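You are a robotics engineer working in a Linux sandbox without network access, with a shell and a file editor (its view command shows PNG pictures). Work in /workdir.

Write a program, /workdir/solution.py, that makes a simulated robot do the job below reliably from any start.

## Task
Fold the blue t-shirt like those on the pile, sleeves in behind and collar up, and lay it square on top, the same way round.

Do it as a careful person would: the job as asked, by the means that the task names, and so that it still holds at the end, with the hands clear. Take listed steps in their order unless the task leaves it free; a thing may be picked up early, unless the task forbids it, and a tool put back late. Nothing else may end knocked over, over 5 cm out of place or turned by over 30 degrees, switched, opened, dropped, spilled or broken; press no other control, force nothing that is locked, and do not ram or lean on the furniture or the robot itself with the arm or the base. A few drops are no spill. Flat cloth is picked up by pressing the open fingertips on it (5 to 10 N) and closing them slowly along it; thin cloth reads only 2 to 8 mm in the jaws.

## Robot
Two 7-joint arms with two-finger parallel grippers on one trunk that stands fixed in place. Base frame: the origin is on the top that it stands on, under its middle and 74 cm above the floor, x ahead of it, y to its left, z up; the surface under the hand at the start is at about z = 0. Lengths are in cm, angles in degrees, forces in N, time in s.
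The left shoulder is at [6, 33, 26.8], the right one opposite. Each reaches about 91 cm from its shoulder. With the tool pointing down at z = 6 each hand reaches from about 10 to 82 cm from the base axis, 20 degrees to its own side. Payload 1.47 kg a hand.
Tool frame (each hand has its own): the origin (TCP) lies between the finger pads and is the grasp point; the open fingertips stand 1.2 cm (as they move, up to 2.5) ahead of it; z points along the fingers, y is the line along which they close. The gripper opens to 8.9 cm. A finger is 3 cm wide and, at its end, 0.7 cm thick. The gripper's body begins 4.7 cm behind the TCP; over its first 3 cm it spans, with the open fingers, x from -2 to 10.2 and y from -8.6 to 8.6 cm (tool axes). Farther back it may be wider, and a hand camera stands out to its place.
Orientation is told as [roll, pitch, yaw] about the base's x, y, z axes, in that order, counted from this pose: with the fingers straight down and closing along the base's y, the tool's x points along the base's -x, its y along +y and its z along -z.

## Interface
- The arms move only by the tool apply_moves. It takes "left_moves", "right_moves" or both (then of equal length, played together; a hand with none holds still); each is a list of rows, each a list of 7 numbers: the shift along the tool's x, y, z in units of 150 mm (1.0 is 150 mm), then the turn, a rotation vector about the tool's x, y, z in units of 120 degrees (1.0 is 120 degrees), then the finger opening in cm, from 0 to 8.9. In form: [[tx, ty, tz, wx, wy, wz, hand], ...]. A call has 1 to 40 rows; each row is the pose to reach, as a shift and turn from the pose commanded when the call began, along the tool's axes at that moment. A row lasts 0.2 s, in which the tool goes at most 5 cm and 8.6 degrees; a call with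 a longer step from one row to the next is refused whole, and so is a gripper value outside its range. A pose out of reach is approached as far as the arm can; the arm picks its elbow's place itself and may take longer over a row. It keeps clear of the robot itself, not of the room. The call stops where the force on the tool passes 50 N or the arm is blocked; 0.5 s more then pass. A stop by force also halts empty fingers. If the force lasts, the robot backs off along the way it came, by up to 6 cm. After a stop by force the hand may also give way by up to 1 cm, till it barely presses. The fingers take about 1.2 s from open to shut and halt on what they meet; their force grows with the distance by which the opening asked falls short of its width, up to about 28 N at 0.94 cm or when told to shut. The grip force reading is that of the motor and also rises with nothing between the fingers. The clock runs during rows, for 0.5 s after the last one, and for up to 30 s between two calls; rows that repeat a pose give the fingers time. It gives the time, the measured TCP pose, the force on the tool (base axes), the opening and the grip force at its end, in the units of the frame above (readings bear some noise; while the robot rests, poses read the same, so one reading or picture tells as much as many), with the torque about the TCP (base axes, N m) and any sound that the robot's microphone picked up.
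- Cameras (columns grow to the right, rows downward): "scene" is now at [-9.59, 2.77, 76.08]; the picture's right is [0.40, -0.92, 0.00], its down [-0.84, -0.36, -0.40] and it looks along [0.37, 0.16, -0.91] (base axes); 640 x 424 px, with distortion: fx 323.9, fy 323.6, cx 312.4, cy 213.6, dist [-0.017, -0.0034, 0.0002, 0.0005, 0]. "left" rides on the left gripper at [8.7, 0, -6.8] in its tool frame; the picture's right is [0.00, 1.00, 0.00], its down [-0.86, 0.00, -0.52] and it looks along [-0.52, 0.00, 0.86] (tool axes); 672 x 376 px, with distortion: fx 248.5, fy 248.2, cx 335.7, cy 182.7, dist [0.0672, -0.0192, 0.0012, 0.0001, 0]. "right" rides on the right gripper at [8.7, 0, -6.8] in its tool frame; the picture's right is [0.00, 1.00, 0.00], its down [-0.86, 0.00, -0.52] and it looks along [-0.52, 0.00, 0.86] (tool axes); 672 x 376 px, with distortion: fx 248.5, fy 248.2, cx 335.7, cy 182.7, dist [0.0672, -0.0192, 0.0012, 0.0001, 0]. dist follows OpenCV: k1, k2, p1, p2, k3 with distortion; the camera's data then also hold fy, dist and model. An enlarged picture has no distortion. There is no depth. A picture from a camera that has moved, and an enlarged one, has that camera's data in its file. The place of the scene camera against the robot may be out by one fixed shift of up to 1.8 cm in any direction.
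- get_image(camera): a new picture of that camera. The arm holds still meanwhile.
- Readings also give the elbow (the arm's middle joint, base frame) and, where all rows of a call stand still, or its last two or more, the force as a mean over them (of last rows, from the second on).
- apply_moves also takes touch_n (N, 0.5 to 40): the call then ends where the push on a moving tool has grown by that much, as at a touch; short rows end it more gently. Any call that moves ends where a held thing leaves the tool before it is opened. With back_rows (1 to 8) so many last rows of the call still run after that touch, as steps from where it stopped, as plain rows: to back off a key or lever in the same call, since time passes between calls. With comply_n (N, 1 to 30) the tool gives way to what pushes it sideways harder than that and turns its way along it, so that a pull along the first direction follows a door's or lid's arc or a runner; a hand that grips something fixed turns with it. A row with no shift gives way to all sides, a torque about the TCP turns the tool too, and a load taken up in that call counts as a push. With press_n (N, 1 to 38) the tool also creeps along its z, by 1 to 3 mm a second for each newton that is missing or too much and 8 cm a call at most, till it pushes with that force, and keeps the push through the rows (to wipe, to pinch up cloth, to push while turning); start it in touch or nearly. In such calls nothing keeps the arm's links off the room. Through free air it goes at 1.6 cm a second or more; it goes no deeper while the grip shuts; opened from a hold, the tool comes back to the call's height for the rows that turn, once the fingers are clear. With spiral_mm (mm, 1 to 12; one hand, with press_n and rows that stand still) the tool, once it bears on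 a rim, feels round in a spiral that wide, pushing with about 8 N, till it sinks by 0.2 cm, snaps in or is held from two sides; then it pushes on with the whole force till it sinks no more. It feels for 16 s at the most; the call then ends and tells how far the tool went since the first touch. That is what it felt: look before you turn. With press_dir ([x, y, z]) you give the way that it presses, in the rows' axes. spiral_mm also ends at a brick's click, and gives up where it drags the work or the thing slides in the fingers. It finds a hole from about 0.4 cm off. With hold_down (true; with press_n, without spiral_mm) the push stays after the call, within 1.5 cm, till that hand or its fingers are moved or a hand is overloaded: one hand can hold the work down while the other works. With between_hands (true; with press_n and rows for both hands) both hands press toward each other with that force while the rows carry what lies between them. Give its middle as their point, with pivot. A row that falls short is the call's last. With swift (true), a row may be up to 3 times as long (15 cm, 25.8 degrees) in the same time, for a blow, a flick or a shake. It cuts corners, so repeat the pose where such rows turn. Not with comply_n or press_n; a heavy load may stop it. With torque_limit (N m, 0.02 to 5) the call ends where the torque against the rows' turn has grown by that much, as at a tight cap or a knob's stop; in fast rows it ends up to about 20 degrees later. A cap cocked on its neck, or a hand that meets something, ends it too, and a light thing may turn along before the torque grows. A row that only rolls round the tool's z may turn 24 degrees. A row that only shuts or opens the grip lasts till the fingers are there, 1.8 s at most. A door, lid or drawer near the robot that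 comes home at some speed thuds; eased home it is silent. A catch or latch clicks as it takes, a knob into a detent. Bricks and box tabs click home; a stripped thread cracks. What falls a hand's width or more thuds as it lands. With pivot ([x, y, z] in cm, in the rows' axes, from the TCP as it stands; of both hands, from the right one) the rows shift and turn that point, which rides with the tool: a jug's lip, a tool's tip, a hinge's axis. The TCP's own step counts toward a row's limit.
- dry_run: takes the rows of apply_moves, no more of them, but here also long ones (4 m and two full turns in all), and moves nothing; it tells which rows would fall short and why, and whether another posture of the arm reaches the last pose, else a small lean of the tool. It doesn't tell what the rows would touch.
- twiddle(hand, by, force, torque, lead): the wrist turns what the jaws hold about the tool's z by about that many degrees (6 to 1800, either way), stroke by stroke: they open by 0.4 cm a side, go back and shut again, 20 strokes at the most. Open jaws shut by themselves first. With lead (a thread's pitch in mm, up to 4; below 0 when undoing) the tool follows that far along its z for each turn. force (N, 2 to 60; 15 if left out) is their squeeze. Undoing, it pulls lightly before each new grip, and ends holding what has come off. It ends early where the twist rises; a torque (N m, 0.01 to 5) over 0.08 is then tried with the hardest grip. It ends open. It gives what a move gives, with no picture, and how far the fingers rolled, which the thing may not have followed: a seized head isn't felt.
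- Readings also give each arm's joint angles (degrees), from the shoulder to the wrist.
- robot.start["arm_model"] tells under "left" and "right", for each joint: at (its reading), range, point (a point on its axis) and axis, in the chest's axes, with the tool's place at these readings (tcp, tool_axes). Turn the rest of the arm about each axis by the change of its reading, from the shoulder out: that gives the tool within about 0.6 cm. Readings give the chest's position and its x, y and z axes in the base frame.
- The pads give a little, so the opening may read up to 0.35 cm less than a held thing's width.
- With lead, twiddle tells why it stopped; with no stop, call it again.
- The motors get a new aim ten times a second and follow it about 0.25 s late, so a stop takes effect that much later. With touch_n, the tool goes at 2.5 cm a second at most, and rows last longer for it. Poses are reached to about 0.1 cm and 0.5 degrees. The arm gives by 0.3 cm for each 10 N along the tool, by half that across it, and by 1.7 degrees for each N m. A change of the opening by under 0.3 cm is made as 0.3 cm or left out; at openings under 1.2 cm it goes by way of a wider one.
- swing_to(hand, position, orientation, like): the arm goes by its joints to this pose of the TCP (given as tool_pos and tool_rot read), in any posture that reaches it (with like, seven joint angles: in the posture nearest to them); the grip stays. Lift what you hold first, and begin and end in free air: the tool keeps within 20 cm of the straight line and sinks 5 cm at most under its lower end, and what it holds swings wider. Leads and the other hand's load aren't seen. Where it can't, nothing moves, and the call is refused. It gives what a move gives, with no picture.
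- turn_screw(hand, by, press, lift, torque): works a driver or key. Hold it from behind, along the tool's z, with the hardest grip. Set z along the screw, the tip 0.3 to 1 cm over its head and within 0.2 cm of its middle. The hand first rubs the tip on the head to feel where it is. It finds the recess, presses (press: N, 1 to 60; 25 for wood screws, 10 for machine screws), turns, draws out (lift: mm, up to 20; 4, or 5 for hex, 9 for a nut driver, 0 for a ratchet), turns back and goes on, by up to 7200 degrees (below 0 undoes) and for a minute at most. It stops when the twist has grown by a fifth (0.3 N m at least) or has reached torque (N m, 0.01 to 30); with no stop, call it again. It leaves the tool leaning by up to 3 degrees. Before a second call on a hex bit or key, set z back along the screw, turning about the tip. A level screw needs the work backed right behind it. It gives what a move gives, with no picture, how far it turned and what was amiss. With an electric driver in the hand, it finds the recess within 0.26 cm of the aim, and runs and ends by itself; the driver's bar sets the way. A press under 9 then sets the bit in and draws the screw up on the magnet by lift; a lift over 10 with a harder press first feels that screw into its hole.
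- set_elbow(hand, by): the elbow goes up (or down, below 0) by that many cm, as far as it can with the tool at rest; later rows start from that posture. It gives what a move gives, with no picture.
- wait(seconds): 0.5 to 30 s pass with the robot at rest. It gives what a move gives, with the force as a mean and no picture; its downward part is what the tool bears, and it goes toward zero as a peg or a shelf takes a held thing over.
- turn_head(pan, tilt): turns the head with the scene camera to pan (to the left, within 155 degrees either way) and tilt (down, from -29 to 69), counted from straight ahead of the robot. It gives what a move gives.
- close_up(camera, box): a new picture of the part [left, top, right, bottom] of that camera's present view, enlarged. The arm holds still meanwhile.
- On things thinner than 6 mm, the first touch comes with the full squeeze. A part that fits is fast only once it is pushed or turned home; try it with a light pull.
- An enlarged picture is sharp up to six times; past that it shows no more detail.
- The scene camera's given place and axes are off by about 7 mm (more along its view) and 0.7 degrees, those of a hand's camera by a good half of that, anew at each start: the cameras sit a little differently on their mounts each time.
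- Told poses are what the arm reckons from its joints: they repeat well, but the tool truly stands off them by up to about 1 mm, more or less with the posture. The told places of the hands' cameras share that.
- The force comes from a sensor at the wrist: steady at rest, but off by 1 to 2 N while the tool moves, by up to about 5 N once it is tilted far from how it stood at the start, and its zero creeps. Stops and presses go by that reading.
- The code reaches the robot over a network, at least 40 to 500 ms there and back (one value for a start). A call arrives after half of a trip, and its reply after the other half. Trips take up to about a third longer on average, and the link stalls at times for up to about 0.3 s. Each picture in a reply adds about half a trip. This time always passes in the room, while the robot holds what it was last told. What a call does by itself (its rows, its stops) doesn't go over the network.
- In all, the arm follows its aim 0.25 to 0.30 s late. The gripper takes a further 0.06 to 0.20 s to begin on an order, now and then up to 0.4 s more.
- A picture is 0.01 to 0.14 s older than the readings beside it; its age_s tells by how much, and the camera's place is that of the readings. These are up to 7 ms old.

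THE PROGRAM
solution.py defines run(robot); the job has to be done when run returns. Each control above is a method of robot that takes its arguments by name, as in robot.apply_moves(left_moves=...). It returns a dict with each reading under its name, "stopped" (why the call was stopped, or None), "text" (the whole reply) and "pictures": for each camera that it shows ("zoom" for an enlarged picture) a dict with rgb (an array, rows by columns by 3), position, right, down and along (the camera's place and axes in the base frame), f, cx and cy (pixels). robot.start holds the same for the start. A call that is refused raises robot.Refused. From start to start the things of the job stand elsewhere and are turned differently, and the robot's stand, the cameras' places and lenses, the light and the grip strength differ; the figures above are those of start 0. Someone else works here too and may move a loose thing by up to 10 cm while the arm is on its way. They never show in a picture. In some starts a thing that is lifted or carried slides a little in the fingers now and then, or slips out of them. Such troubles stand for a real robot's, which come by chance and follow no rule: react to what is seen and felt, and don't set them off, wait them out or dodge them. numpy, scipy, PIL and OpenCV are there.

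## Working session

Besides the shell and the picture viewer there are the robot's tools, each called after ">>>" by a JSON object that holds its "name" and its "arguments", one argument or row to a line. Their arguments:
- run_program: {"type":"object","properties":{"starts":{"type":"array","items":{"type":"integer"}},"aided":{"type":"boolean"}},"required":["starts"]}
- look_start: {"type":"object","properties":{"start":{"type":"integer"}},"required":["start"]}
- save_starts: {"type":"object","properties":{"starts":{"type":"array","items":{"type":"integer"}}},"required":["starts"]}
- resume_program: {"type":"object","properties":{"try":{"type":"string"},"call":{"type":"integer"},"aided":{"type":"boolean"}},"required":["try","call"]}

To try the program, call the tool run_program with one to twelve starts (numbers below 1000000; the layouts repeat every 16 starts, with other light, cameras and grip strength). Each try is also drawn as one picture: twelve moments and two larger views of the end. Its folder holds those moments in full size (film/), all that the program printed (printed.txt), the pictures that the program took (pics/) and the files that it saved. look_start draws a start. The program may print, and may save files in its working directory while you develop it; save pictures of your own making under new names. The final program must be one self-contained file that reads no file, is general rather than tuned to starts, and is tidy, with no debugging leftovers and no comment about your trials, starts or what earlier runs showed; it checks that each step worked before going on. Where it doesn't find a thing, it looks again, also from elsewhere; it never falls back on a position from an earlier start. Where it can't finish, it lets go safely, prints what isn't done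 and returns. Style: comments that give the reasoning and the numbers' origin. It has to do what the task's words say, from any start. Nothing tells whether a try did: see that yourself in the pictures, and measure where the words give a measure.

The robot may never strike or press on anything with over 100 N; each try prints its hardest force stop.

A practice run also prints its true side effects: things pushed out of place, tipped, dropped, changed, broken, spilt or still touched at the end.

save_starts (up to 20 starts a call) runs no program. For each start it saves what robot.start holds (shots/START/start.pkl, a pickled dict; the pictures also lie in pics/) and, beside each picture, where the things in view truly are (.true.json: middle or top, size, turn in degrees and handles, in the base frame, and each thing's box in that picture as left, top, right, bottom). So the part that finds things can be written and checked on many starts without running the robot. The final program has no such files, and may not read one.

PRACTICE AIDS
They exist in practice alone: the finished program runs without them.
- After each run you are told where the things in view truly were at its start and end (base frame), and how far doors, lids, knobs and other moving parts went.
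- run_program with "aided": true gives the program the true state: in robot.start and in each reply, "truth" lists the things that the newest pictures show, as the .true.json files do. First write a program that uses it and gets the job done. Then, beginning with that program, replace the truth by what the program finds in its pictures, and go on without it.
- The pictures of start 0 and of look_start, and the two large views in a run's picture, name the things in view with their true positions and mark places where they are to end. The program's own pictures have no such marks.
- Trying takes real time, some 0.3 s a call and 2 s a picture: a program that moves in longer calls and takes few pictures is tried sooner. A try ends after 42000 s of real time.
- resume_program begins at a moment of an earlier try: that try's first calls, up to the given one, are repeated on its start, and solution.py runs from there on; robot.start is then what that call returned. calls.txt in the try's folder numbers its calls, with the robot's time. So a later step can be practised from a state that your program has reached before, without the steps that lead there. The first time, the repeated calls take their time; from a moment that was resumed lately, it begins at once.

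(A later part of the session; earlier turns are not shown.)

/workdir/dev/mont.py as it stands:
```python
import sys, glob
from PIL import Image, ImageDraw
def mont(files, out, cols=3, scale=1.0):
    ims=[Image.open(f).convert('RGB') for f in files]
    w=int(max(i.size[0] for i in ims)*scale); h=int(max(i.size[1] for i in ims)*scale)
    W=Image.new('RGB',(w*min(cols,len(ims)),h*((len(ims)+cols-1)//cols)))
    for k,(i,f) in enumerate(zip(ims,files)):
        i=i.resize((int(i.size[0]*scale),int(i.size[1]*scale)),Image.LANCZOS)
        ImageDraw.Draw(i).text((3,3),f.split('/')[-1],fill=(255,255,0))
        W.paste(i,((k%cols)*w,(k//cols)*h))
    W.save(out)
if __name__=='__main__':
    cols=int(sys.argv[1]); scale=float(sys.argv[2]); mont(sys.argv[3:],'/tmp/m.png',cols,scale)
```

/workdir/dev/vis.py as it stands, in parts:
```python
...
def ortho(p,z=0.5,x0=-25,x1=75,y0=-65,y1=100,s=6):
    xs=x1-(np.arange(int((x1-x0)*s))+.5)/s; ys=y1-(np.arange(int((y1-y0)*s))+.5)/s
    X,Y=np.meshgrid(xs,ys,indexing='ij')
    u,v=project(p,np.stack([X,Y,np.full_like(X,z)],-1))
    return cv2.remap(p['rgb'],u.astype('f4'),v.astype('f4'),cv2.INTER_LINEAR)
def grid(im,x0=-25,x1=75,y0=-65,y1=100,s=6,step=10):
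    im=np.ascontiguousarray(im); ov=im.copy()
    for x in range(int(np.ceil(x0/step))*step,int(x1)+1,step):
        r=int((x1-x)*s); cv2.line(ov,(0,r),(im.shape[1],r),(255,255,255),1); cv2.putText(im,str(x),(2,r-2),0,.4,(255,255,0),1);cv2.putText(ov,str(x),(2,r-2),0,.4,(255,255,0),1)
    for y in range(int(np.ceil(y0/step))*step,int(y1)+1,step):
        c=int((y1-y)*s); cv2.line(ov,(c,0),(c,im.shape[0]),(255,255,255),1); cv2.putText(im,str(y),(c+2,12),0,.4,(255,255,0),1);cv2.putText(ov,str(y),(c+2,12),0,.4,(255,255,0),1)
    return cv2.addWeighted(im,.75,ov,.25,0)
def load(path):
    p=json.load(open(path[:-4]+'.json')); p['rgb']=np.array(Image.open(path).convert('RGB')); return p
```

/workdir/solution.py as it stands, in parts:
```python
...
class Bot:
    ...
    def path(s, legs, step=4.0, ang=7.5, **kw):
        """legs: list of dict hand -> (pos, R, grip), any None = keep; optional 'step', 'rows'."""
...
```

>>> {"name": "run_program", "arguments": {
  "starts": [3,9,7,2,12,13],
  "aided": true
}}

```text
start 3: the program ran to its end; ended at 39 s after 13 calls; force stops 0; side effects: none; picture: runs/007_start3/film.png
truly, at the start (base frame, cm): blue t-shirt middle [30.1, -3.5, 0.8], its own corners (two of the hem, then the upper outer ends) [[51.4, -18.8, 1.6], [39.8, 15.4, 1.6], [9.2, 18.2, 0.3], [25.3, -19.4, 0.9]], the middle of its top edge [13.7, -13.0, 0.6], 55% lying open
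truly, at the end (base frame, cm): blue t-shirt middle [49.2, 2.9, 1.4], its own corners (two of the hem, then the upper outer ends) [[46.3, -20.7, 0.7], [46.5, 19.3, 0.6], [50.1, 21.3, 0.1], [41.6, -20.7, 0.1]], the middle of its top edge [32.9, 8.8, 0.2], 40% lying open; folded blue t-shirt middle [37.1, 55.6, 2.9], turned 85.0 degrees; folded blue t-shirt middle [35.5, 55.9, 0.9], turned 83.0 degrees
press t=16.3 l [41.3, 19.8, 2.7] Fz5.2 w4.90 ex15 j3=43 | r [50.2, -21.9, 2.7] Fz4.7 w5.09 ex20 j3=10
shut t=19.8 l [41.4, 19.8, 3.0] Fz8.6 w0.68 ex15 j3=43 | r [50.3, -21.8, 2.9] Fz7.1 w0.42 ex20 j3=10
 t=24.8 l [29.2, 21.5, 59.7] Fz-1.0 w0.65 ex-2 j3=25 | r [29.4, -21.1, 59.7] Fz-0.7 w0.42 ex-1 j3=14
   T [[25.1, -20.0, 46.8], [26.2, 19.9, 45.1], [34.2, 20.0, 22.1], [33.2, -20.6, 14.1]] [32.8, 9.2, 8.1] 0.12 59.2
 t=28.9 l [55.8, 21.4, 32.0] Fz-0.6 w0.65 ex15 j3=41 | r [55.8, -21.3, 32.1] Fz-0.5 w0.42 ex14 j3=12
   T [[50.2, -20.4, 19.7], [51.7, 20.1, 17.7], [50.1, 21.3, 0.1], [41.6, -20.7, 0.1]] [33.0, 8.9, 0.2] 0.37 31.5
   T [[46.3, -20.7, 0.7], [46.5, 19.3, 0.6], [50.1, 21.3, 0.1], [41.6, -20.7, 0.1]] [32.9, 8.8, 0.2] 0.4 5.5
real 428.31639313697815

start 9: the program ran to its end; ended at 35 s after 13 calls; force stops 0; side effects: none; picture: runs/007_start9/film.png
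truly, at the start (base frame, cm): blue t-shirt middle [28.1, -3.6, 0.8], its own corners (two of the hem, then the upper outer ends) [[47.2, -21.6, 1.6], [40.2, 13.8, 1.6], [10.4, 20.7, 0.3], [21.2, -18.7, 0.9]], the middle of its top edge [10.6, -10.8, 0.6], 55% lying open
truly, at the end (base frame, cm): blue t-shirt middle [49.7, 0.0, 1.3], its own corners (two of the hem, then the upper outer ends) [[46.6, -22.8, 1.8], [46.6, 19.2, 0.6], [41.1, 24.6, 1.7], [44.7, -22.8, 0.1]], the middle of its top edge [33.8, 1.3, 0.2], 38% lying open; folded blue t-shirt middle [35.2, 56.5, 2.9], turned 95.0 degrees; folded blue t-shirt middle [33.7, 55.5, 0.9], turned 92.0 degrees
press t=14.3 l [42.4, 18.1, 2.6] Fz7.0 w5.05 ex17 j3=41 | r [45.6, -24.5, 2.8] Fz4.1 w5.05 ex17 j3=13
shut t=20.1 l [42.4, 18.0, 2.9] Fz6.8 w0.73 ex17 j3=41 | r [45.6, -24.5, 2.9] Fz6.3 w0.53 ex16 j3=13
 t=23.8 l [29.2, 21.4, 55.8] Fz-0.8 w0.69 ex-2 j3=26 | r [29.3, -21.2, 55.8] Fz-0.8 w0.43 ex-1 j3=15
   T [[23.8, -23.3, 42.8], [23.2, 19.7, 41.8], [21.7, 23.7, 18.3], [23.6, -25.1, 17.2]] [27.4, 1.6, 7.0] 0.15 55.6
 t=27.5 l [55.8, 21.4, 27.8] Fz-0.2 w0.69 ex15 j3=42 | r [55.9, -21.2, 27.9] Fz-0.4 w0.43 ex15 j3=16
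   T [[51.2, -23.3, 14.4], [50.9, 19.4, 13.4], [40.9, 24.4, 2.2], [44.5, -22.7, 0.1]] [33.9, 1.2, 0.2] 0.37 27.7
   T [[46.6, -22.8, 1.8], [46.6, 19.2, 0.6], [41.1, 24.6, 1.7], [44.7, -22.8, 0.1]] [33.8, 1.3, 0.2] 0.38 6.1
real 412.3409423828125

start 7: the program ran to its end; ended at 34 s after 13 calls; force stops 0; side effects: none; picture: runs/007_start7/film.png
truly, at the start (base frame, cm): blue t-shirt middle [32.0, 0.4, 0.8], its own corners (two of the hem, then the upper outer ends) [[50.0, -18.6, 1.6], [45.0, 17.1, 1.6], [15.6, 25.6, 0.3], [24.3, -14.4, 0.9]], the middle of its top edge [14.2, -5.9, 0.6], 55% lying open; folded blue t-shirt middle [29.6, 58.9, 2.9], turned 74.0 degrees; folded blue t-shirt middle [28.1, 58.2, 0.9], turned 72.0 degrees
truly, at the end (base frame, cm): blue t-shirt middle [48.0, -0.1, 1.3], its own corners (two of the hem, then the upper outer ends) [[44.8, -22.4, 1.0], [47.5, 19.3, 0.6], [38.2, 26.5, 1.8], [39.0, -24.1, 0.1]], the middle of its top edge [30.6, 1.5, 0.2], 40% lying open; folded blue t-shirt middle [29.6, 58.9, 2.9], turned 74.0 degrees; folded blue t-shirt middle [28.1, 58.2, 0.9], turned 72.0 degrees
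press t=14.8 l [47.3, 21.2, 2.7] Fz5.5 w5.08 ex19 j3=31 | r [48.5, -21.6, 2.7] Fz4.4 w5.04 ex19 j3=11
shut t=17.9 l [47.4, 21.2, 3.0] Fz6.0 w0.79 ex19 j3=31 | r [48.7, -21.5, 3.0] Fz6.4 w0.40 ex19 j3=10
 t=21.7 l [28.9, 21.2, 51.7] Fz-1.2 w0.72 ex-5 j3=22 | r [29.3, -21.4, 51.7] Fz-0.7 w0.36 ex-4 j3=12
   T [[22.7, -23.3, 39.2], [23.1, 18.7, 37.6], [21.9, 24.7, 14.2], [24.7, -26.1, 12.8]] [26.9, 1.3, 3.0] 0.14 51.5
 t=25.5 l [55.8, 21.4, 23.8] Fz-0.6 w0.72 ex16 j3=36 | r [56.0, -21.3, 24.2] Fz-0.3 w0.36 ex15 j3=13
   T [[50.3, -23.0, 11.2], [50.7, 18.8, 9.4], [38.0, 26.4, 1.8], [38.8, -24.0, 0.1]] [30.7, 1.5, 0.2] 0.41 23.6
   T [[44.8, -22.4, 1.0], [47.5, 19.3, 0.6], [38.2, 26.5, 1.8], [39.0, -24.1, 0.1]] [30.6, 1.5, 0.2] 0.4 5.8
real 250.69376945495605

start 2: the program ran to its end; ended at 30 s after 13 calls; force stops 0; side effects: none; picture: runs/007_start2/film.png
truly, at the start (base frame, cm): blue t-shirt middle [31.8, 4.5, 0.8], its own corners (two of the hem, then the upper outer ends) [[49.5, -14.8, 1.6], [45.1, 21.0, 1.6], [15.7, 30.0, 0.3], [23.8, -10.1, 0.9]], the middle of its top edge [13.8, -1.4, 0.6], 55% lying open; folded blue t-shirt middle [23.0, 59.2, 2.9], turned 85.0 degrees
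truly, at the end (base frame, cm): blue t-shirt middle [47.7, -0.3, 1.2], its own corners (two of the hem, then the upper outer ends) [[46.7, -23.0, 1.0], [47.5, 20.5, 0.8], [43.6, 26.1, 0.1], [43.2, -23.5, 0.1]], the middle of its top edge [29.1, 0.9, 0.3], 41% lying open; folded blue t-shirt middle [23.0, 59.2, 2.9], turned 85.0 degrees; folded blue t-shirt middle [21.3, 59.6, 0.9], turned 83.0 degrees
press t=13.7 l [47.3, 25.0, 2.7] Fz5.3 w5.04 ex18 j3=27 | r [47.7, -17.6, 2.8] Fz4.8 w5.08 ex20 j3=31
shut t=16.5 l [47.5, 25.0, 3.0] Fz6.5 w0.72 ex18 j3=27 | r [47.8, -17.5, 3.0] Fz7.1 w0.40 ex20 j3=31
 t=20.8 l [29.0, 21.3, 51.7] Fz-0.7 w0.68 ex-5 j3=22 | r [29.2, -21.4, 51.7] Fz-0.9 w0.40 ex-5 j3=22
   T [[25.3, -23.1, 39.3], [25.3, 20.0, 36.9], [32.6, 26.9, 13.8], [33.3, -25.2, 13.1]] [33.3, 0.9, 3.3] 0.13 51.3
 t=23.6 l [56.1, 21.2, 26.0] Fz-0.9 w0.68 ex15 j3=33 | r [55.9, -21.5, 25.9] Fz-0.6 w0.40 ex15 j3=35
   T [[51.8, -24.1, 13.9], [51.2, 20.0, 11.5], [43.6, 26.1, 0.1], [43.2, -23.5, 0.1]] [29.1, 0.9, 0.3] 0.43 25.6
   T [[46.7, -23.0, 1.0], [47.5, 20.5, 0.8], [43.6, 26.1, 0.1], [43.2, -23.5, 0.1]] [29.1, 0.9, 0.3] 0.41 5.5
real 214.60888528823853

start 12: the program ran to its end; ended at 35 s after 13 calls; force stops 0; side effects: none; picture: runs/007_start12/film.png
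truly, at the start (base frame, cm): blue t-shirt middle [33.2, 7.9, 0.8], its own corners (two of the hem, then the upper outer ends) [[51.7, -10.5, 1.6], [45.7, 25.0, 1.6], [16.0, 32.7, 0.3], [25.9, -7.0, 0.9]], the middle of its top edge [15.5, 1.2, 0.6], 55% lying open; folded blue t-shirt middle [32.7, 61.2, 2.9], turned 100.0 degrees; folded blue t-shirt middle [31.3, 59.7, 0.9], turned 97.0 degrees
truly, at the end (base frame, cm): blue t-shirt middle [45.6, 0.4, 1.3], its own corners (two of the hem, then the upper outer ends) [[43.8, -22.0, 0.6], [47.5, 20.2, 0.6], [41.0, 22.4, 0.1], [37.9, -21.9, 0.1]], the middle of its top edge [35.1, 1.9, 0.2], 40% lying open; folded blue t-shirt middle [32.7, 61.2, 2.9], turned 100.0 degrees; folded blue t-shirt middle [31.3, 59.7, 0.9], turned 97.0 degrees
press t=14.2 l [47.9, 29.2, 2.7] Fz4.0 w5.00 ex18 j3=23 | r [50.0, -13.2, 2.8] Fz4.2 w5.04 ex22 j3=29
shut t=20.0 l [48.1, 29.1, 2.9] Fz7.1 w0.72 ex18 j3=23 | r [50.2, -13.2, 3.0] Fz7.1 w0.48 ex23 j3=29
 t=24.4 l [30.0, 21.2, 45.8] Fz-0.6 w0.72 ex-7 j3=21 | r [30.1, -21.4, 45.8] Fz-0.3 w0.28 ex-7 j3=21
   T [[23.0, -22.2, 34.8], [25.1, 19.3, 31.2], [35.8, 22.8, 8.2], [33.4, -23.7, 6.2]] [34.1, 1.7, 0.2] 0.13 45.5
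 t=27.7 l [56.0, 21.4, 26.1] Fz-0.6 w0.72 ex15 j3=32 | r [55.9, -21.3, 26.1] Fz0.1 w0.28 ex15 j3=33
   T [[48.4, -22.4, 15.5], [49.0, 19.8, 12.6], [40.9, 22.4, 0.1], [37.7, -21.9, 0.1]] [35.1, 1.9, 0.2] 0.44 25.8
   T [[43.8, -22.0, 0.6], [47.5, 20.2, 0.6], [41.0, 22.4, 0.1], [37.9, -21.9, 0.1]] [35.1, 1.9, 0.2] 0.4 6.4
real 277.54986548423767

start 13: the program ran to its end; ended at 35 s after 13 calls; force stops 0; side effects: none; picture: runs/007_start13/film.png
truly, at the start (base frame, cm): blue t-shirt middle [29.2, -1.8, 0.8], its own corners (two of the hem, then the upper outer ends) [[45.9, -22.0, 1.6], [43.3, 14.0, 1.6], [14.4, 24.5, 0.3], [20.5, -16.0, 0.9]], the middle of its top edge [10.9, -6.9, 0.6], 55% lying open
truly, at the end (base frame, cm): blue t-shirt middle [46.7, -0.8, 1.3], its own corners (two of the hem, then the upper outer ends) [[45.9, -20.5, 0.6], [46.3, 19.5, 1.0], [35.2, 25.5, 2.2], [35.2, -29.3, 0.1]], the middle of its top edge [29.2, -1.3, 0.2], 40% lying open; folded blue t-shirt middle [36.8, 53.2, 2.9], turned 97.0 degrees; folded blue t-shirt middle [35.4, 51.9, 0.9], turned 95.0 degrees
press t=14.8 l [45.9, 18.0, 2.6] Fz4.8 w5.08 ex19 j3=33 | r [44.1, -24.8, 2.8] Fz4.1 w5.04 ex16 j3=33
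shut t=20.8 l [46.0, 18.0, 2.9] Fz6.7 w0.69 ex19 j3=34 | r [44.2, -24.8, 3.0] Fz7.0 w0.71 ex16 j3=33
 t=24.0 l [29.9, 21.2, 39.6] Fz-0.7 w0.64 ex-5 j3=25 | r [30.0, -21.2, 39.8] Fz-0.3 w0.64 ex-5 j3=26
   T [[23.4, -20.1, 27.5], [22.9, 19.6, 26.3], [24.7, 25.0, 1.9], [24.7, -25.7, 2.4]] [29.7, -1.1, 0.6] 0.17 39.2
 t=26.6 l [56.0, 21.3, 25.9] Fz-0.6 w0.64 ex16 j3=35 | r [56.0, -21.4, 25.9] Fz-0.1 w0.64 ex15 j3=36
   T [[50.7, -20.2, 13.0], [50.2, 19.9, 11.8], [34.5, 25.3, 2.4], [35.0, -29.1, 0.1]] [29.3, -1.3, 0.2] 0.43 25.5
   T [[45.9, -20.5, 0.6], [46.3, 19.5, 1.0], [35.2, 25.5, 2.2], [35.2, -29.3, 0.1]] [29.2, -1.3, 0.2] 0.4 5.7
real 254.4046130180359
```

```bash
cd /workdir; ls -ld --time-style=full-iso runs/007*; python3 dev/mont.py 3 1.0 $(for s in 3 9 7 2 12 13; do ls runs/007_start$s/pics/*zoom.png; done)
```

```text
drwxr-xr-x 4 agent agent 4096 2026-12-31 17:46:12.343090425 +0000 runs/007_start12
drwxr-xr-x 4 agent agent 4096 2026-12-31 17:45:50.719091397 +0000 runs/007_start13
drwxr-xr-x 4 agent agent 4096 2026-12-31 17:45:09.211093261 +0000 runs/007_start2
drwxr-xr-x 4 agent agent 4096 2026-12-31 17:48:44.759083581 +0000 runs/007_start3
drwxr-xr-x 4 agent agent 4096 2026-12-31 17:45:46.419091590 +0000 runs/007_start7
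drwxr-xr-x 4 agent agent 4096 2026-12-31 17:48:28.131084327 +0000 runs/007_start9
```

View /tmp/m.png

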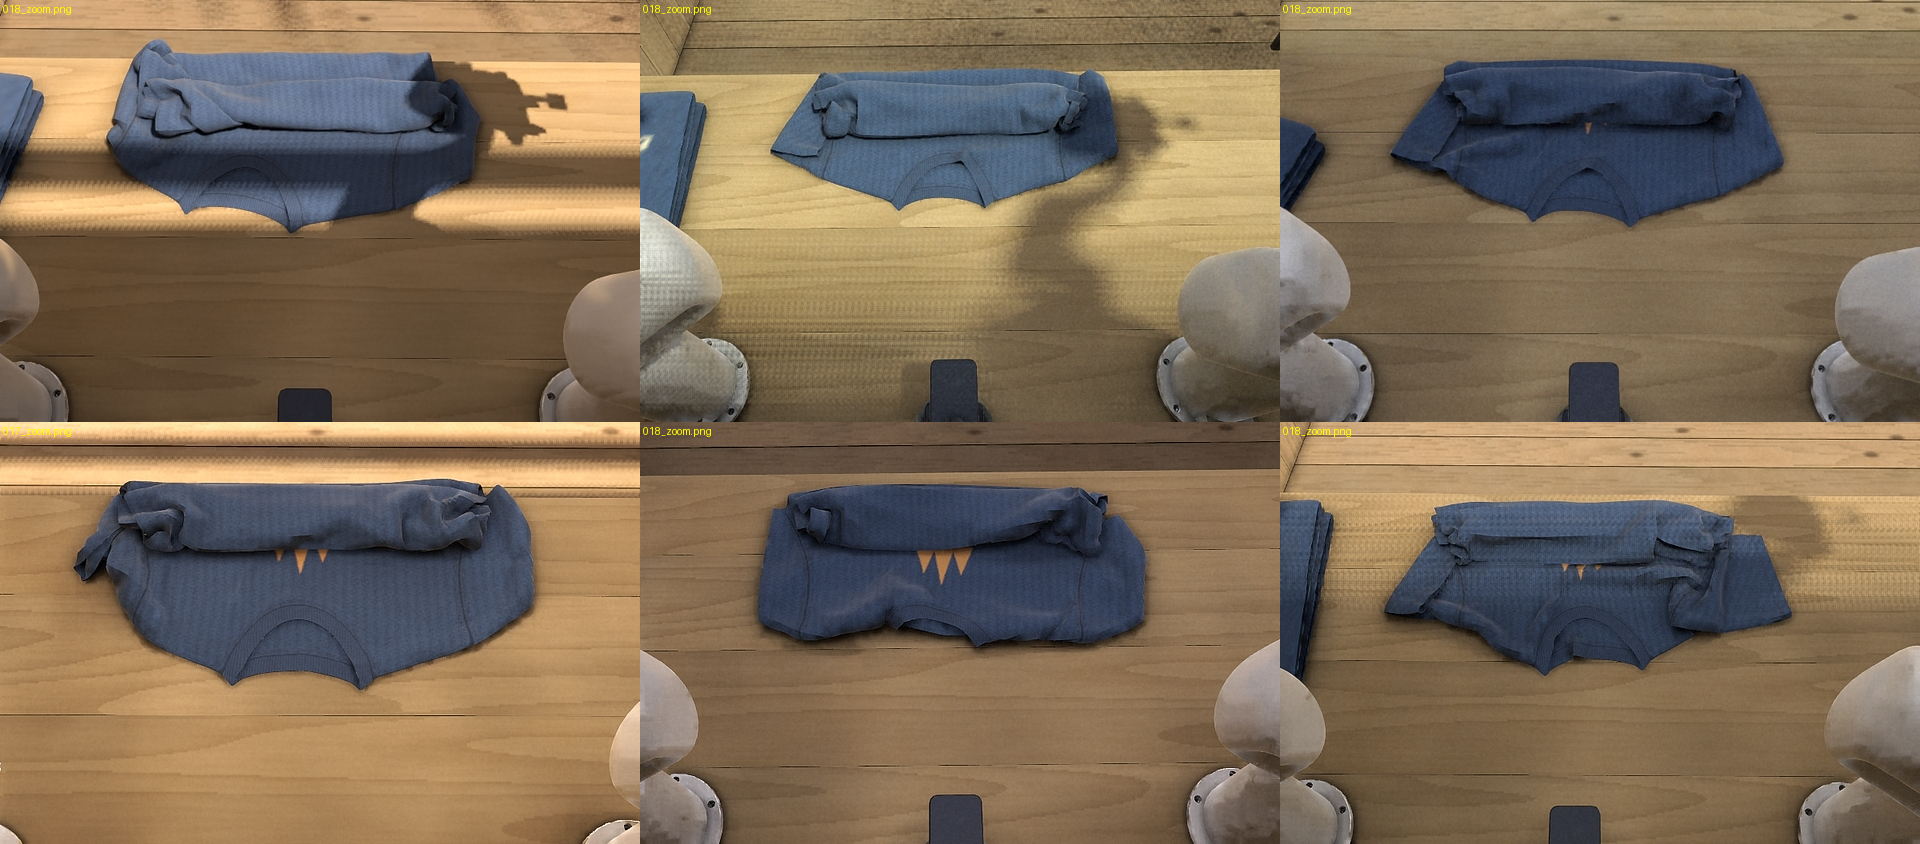

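```bash
cd /workdir
cat > dev/o.py <<'E'
import sys; sys.path.insert(0,'/workdir/dev')
from vis import *
# usage: o.py cols z x0 x1 y0 y1 s files
cols=int(sys.argv[1]); z,x0,x1,y0,y1,s=map(float,sys.argv[2:8]); ims=[]
for f in sys.argv[8:]:
    im=grid(ortho(load(f),z,x0,x1,y0,y1,s),x0,x1,y0,y1,s,10)
    cv2.putText(im,f.split('/')[-3].split('_')[-1]+' '+f.split('/')[-1][:3],(30,im.shape[0]-6),0,.5,(255,255,255),1); ims.append(im)
while len(ims)%cols: ims.append(ims[0]*0)
Image.fromarray(np.vstack([np.hstack(ims[i:i+cols]) for i in range(0,len(ims),cols)])).save('/tmp/m.png')
E
python3 dev/o.py 2 0.5 20 64 -38 38 11 runs/007_start2/pics/018_zoom.png runs/007_start7/pics/018_zoom.png runs/007_start2/pics/*_scene.png
```

```text
Traceback (most recent call last):
  File "/workdir/dev/o.py", line 6, in <module>
    im=grid(ortho(load(f),z,x0,x1,y0,y1,s),x0,x1,y0,y1,s,10)
                  ~~~~^^^
  File "/workdir/dev/vis.py", line 28, in load
    p=json.load(open(path[:-4]+'.json')); p['rgb']=np.array(Image.open(path).convert('RGB')); return p
                ~~~~^^^^^^^^^^^^^^^^^^^
FileNotFoundError: [Errno 2] No such file or directory: 'runs/007_start2/pics/018_zoom.json'
```

View /tmp/m.png

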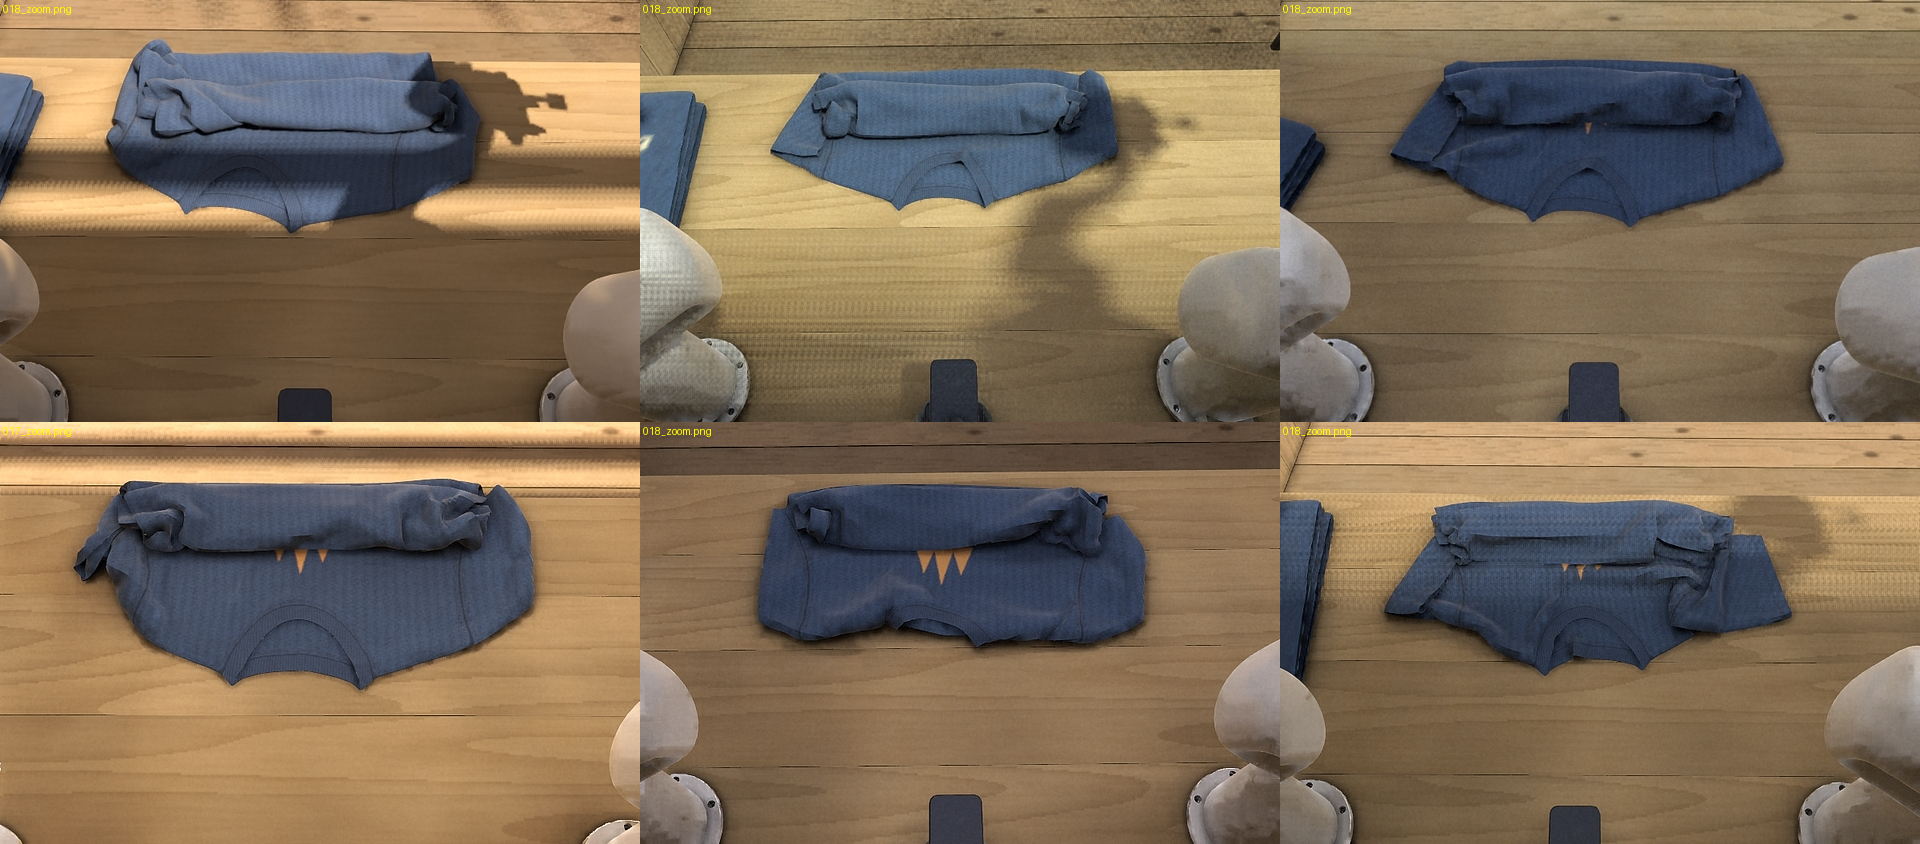

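```bash
cd /workdir; rm /tmp/m.png; ls runs/007_start2/pics runs/007_start7/pics | tr '\n' ' '; python3 - <<'E'
import re
s=open('dev/vis.py').read()
s=s.replace("def load(path):\n","def load(path):\n    if path.endswith('.pkl'): return pickle.load(open(path,'rb'))\n")
open('dev/vis.py','w').write(s)
E
cat runs/007_start2/pics/0*_scene.json
```

```text
runs/007_start2/pics: 000_left.json 000_left.png 000_right.json 000_right.png 000_scene.json 000_scene.png 012_scene.json 012_scene.png 017_zoom.json 017_zoom.png  runs/007_start7/pics: 000_left.json 000_left.png 000_right.json 000_right.png 000_scene.json 000_scene.png 013_scene.json 013_scene.png 018_zoom.json 018_zoom.png {"position": [-8.95, 1.29, 76.23], "right": [0.1784, -0.984, 0.0], "down": [-0.892, -0.1617, -0.422], "along": [0.4153, 0.0753, -0.9066], "f": 346.1, "cx": 312.4, "cy": 213.6, "fy": 345.8, "dist": [-0.017, -0.0034, 0.0002, 0.0005, 0], "model": "radial", "age_s": 0.046}{"position": [-7.43, -0.0, 77.47], "right": [-0.0008, -1.0, 0.0], "down": [-0.8289, 0.0006, -0.5594], "along": [0.5594, -0.0004, -0.8289], "f": 346.1, "cx": 312.4, "cy": 213.6, "fy": 345.8, "dist": [-0.017, -0.0034, 0.0002, 0.0005, 0], "model": "radial", "age_s": 0.031}
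```

```bash
cd /workdir; python3 dev/o.py 2 0.5 20 64 -38 38 11 runs/007_start2/pics/017_zoom.png runs/007_start7/pics/018_zoom.png runs/007_start2/pics/012_scene.png runs/007_start7/pics/013_scene.png
```

```text
(no output)
```

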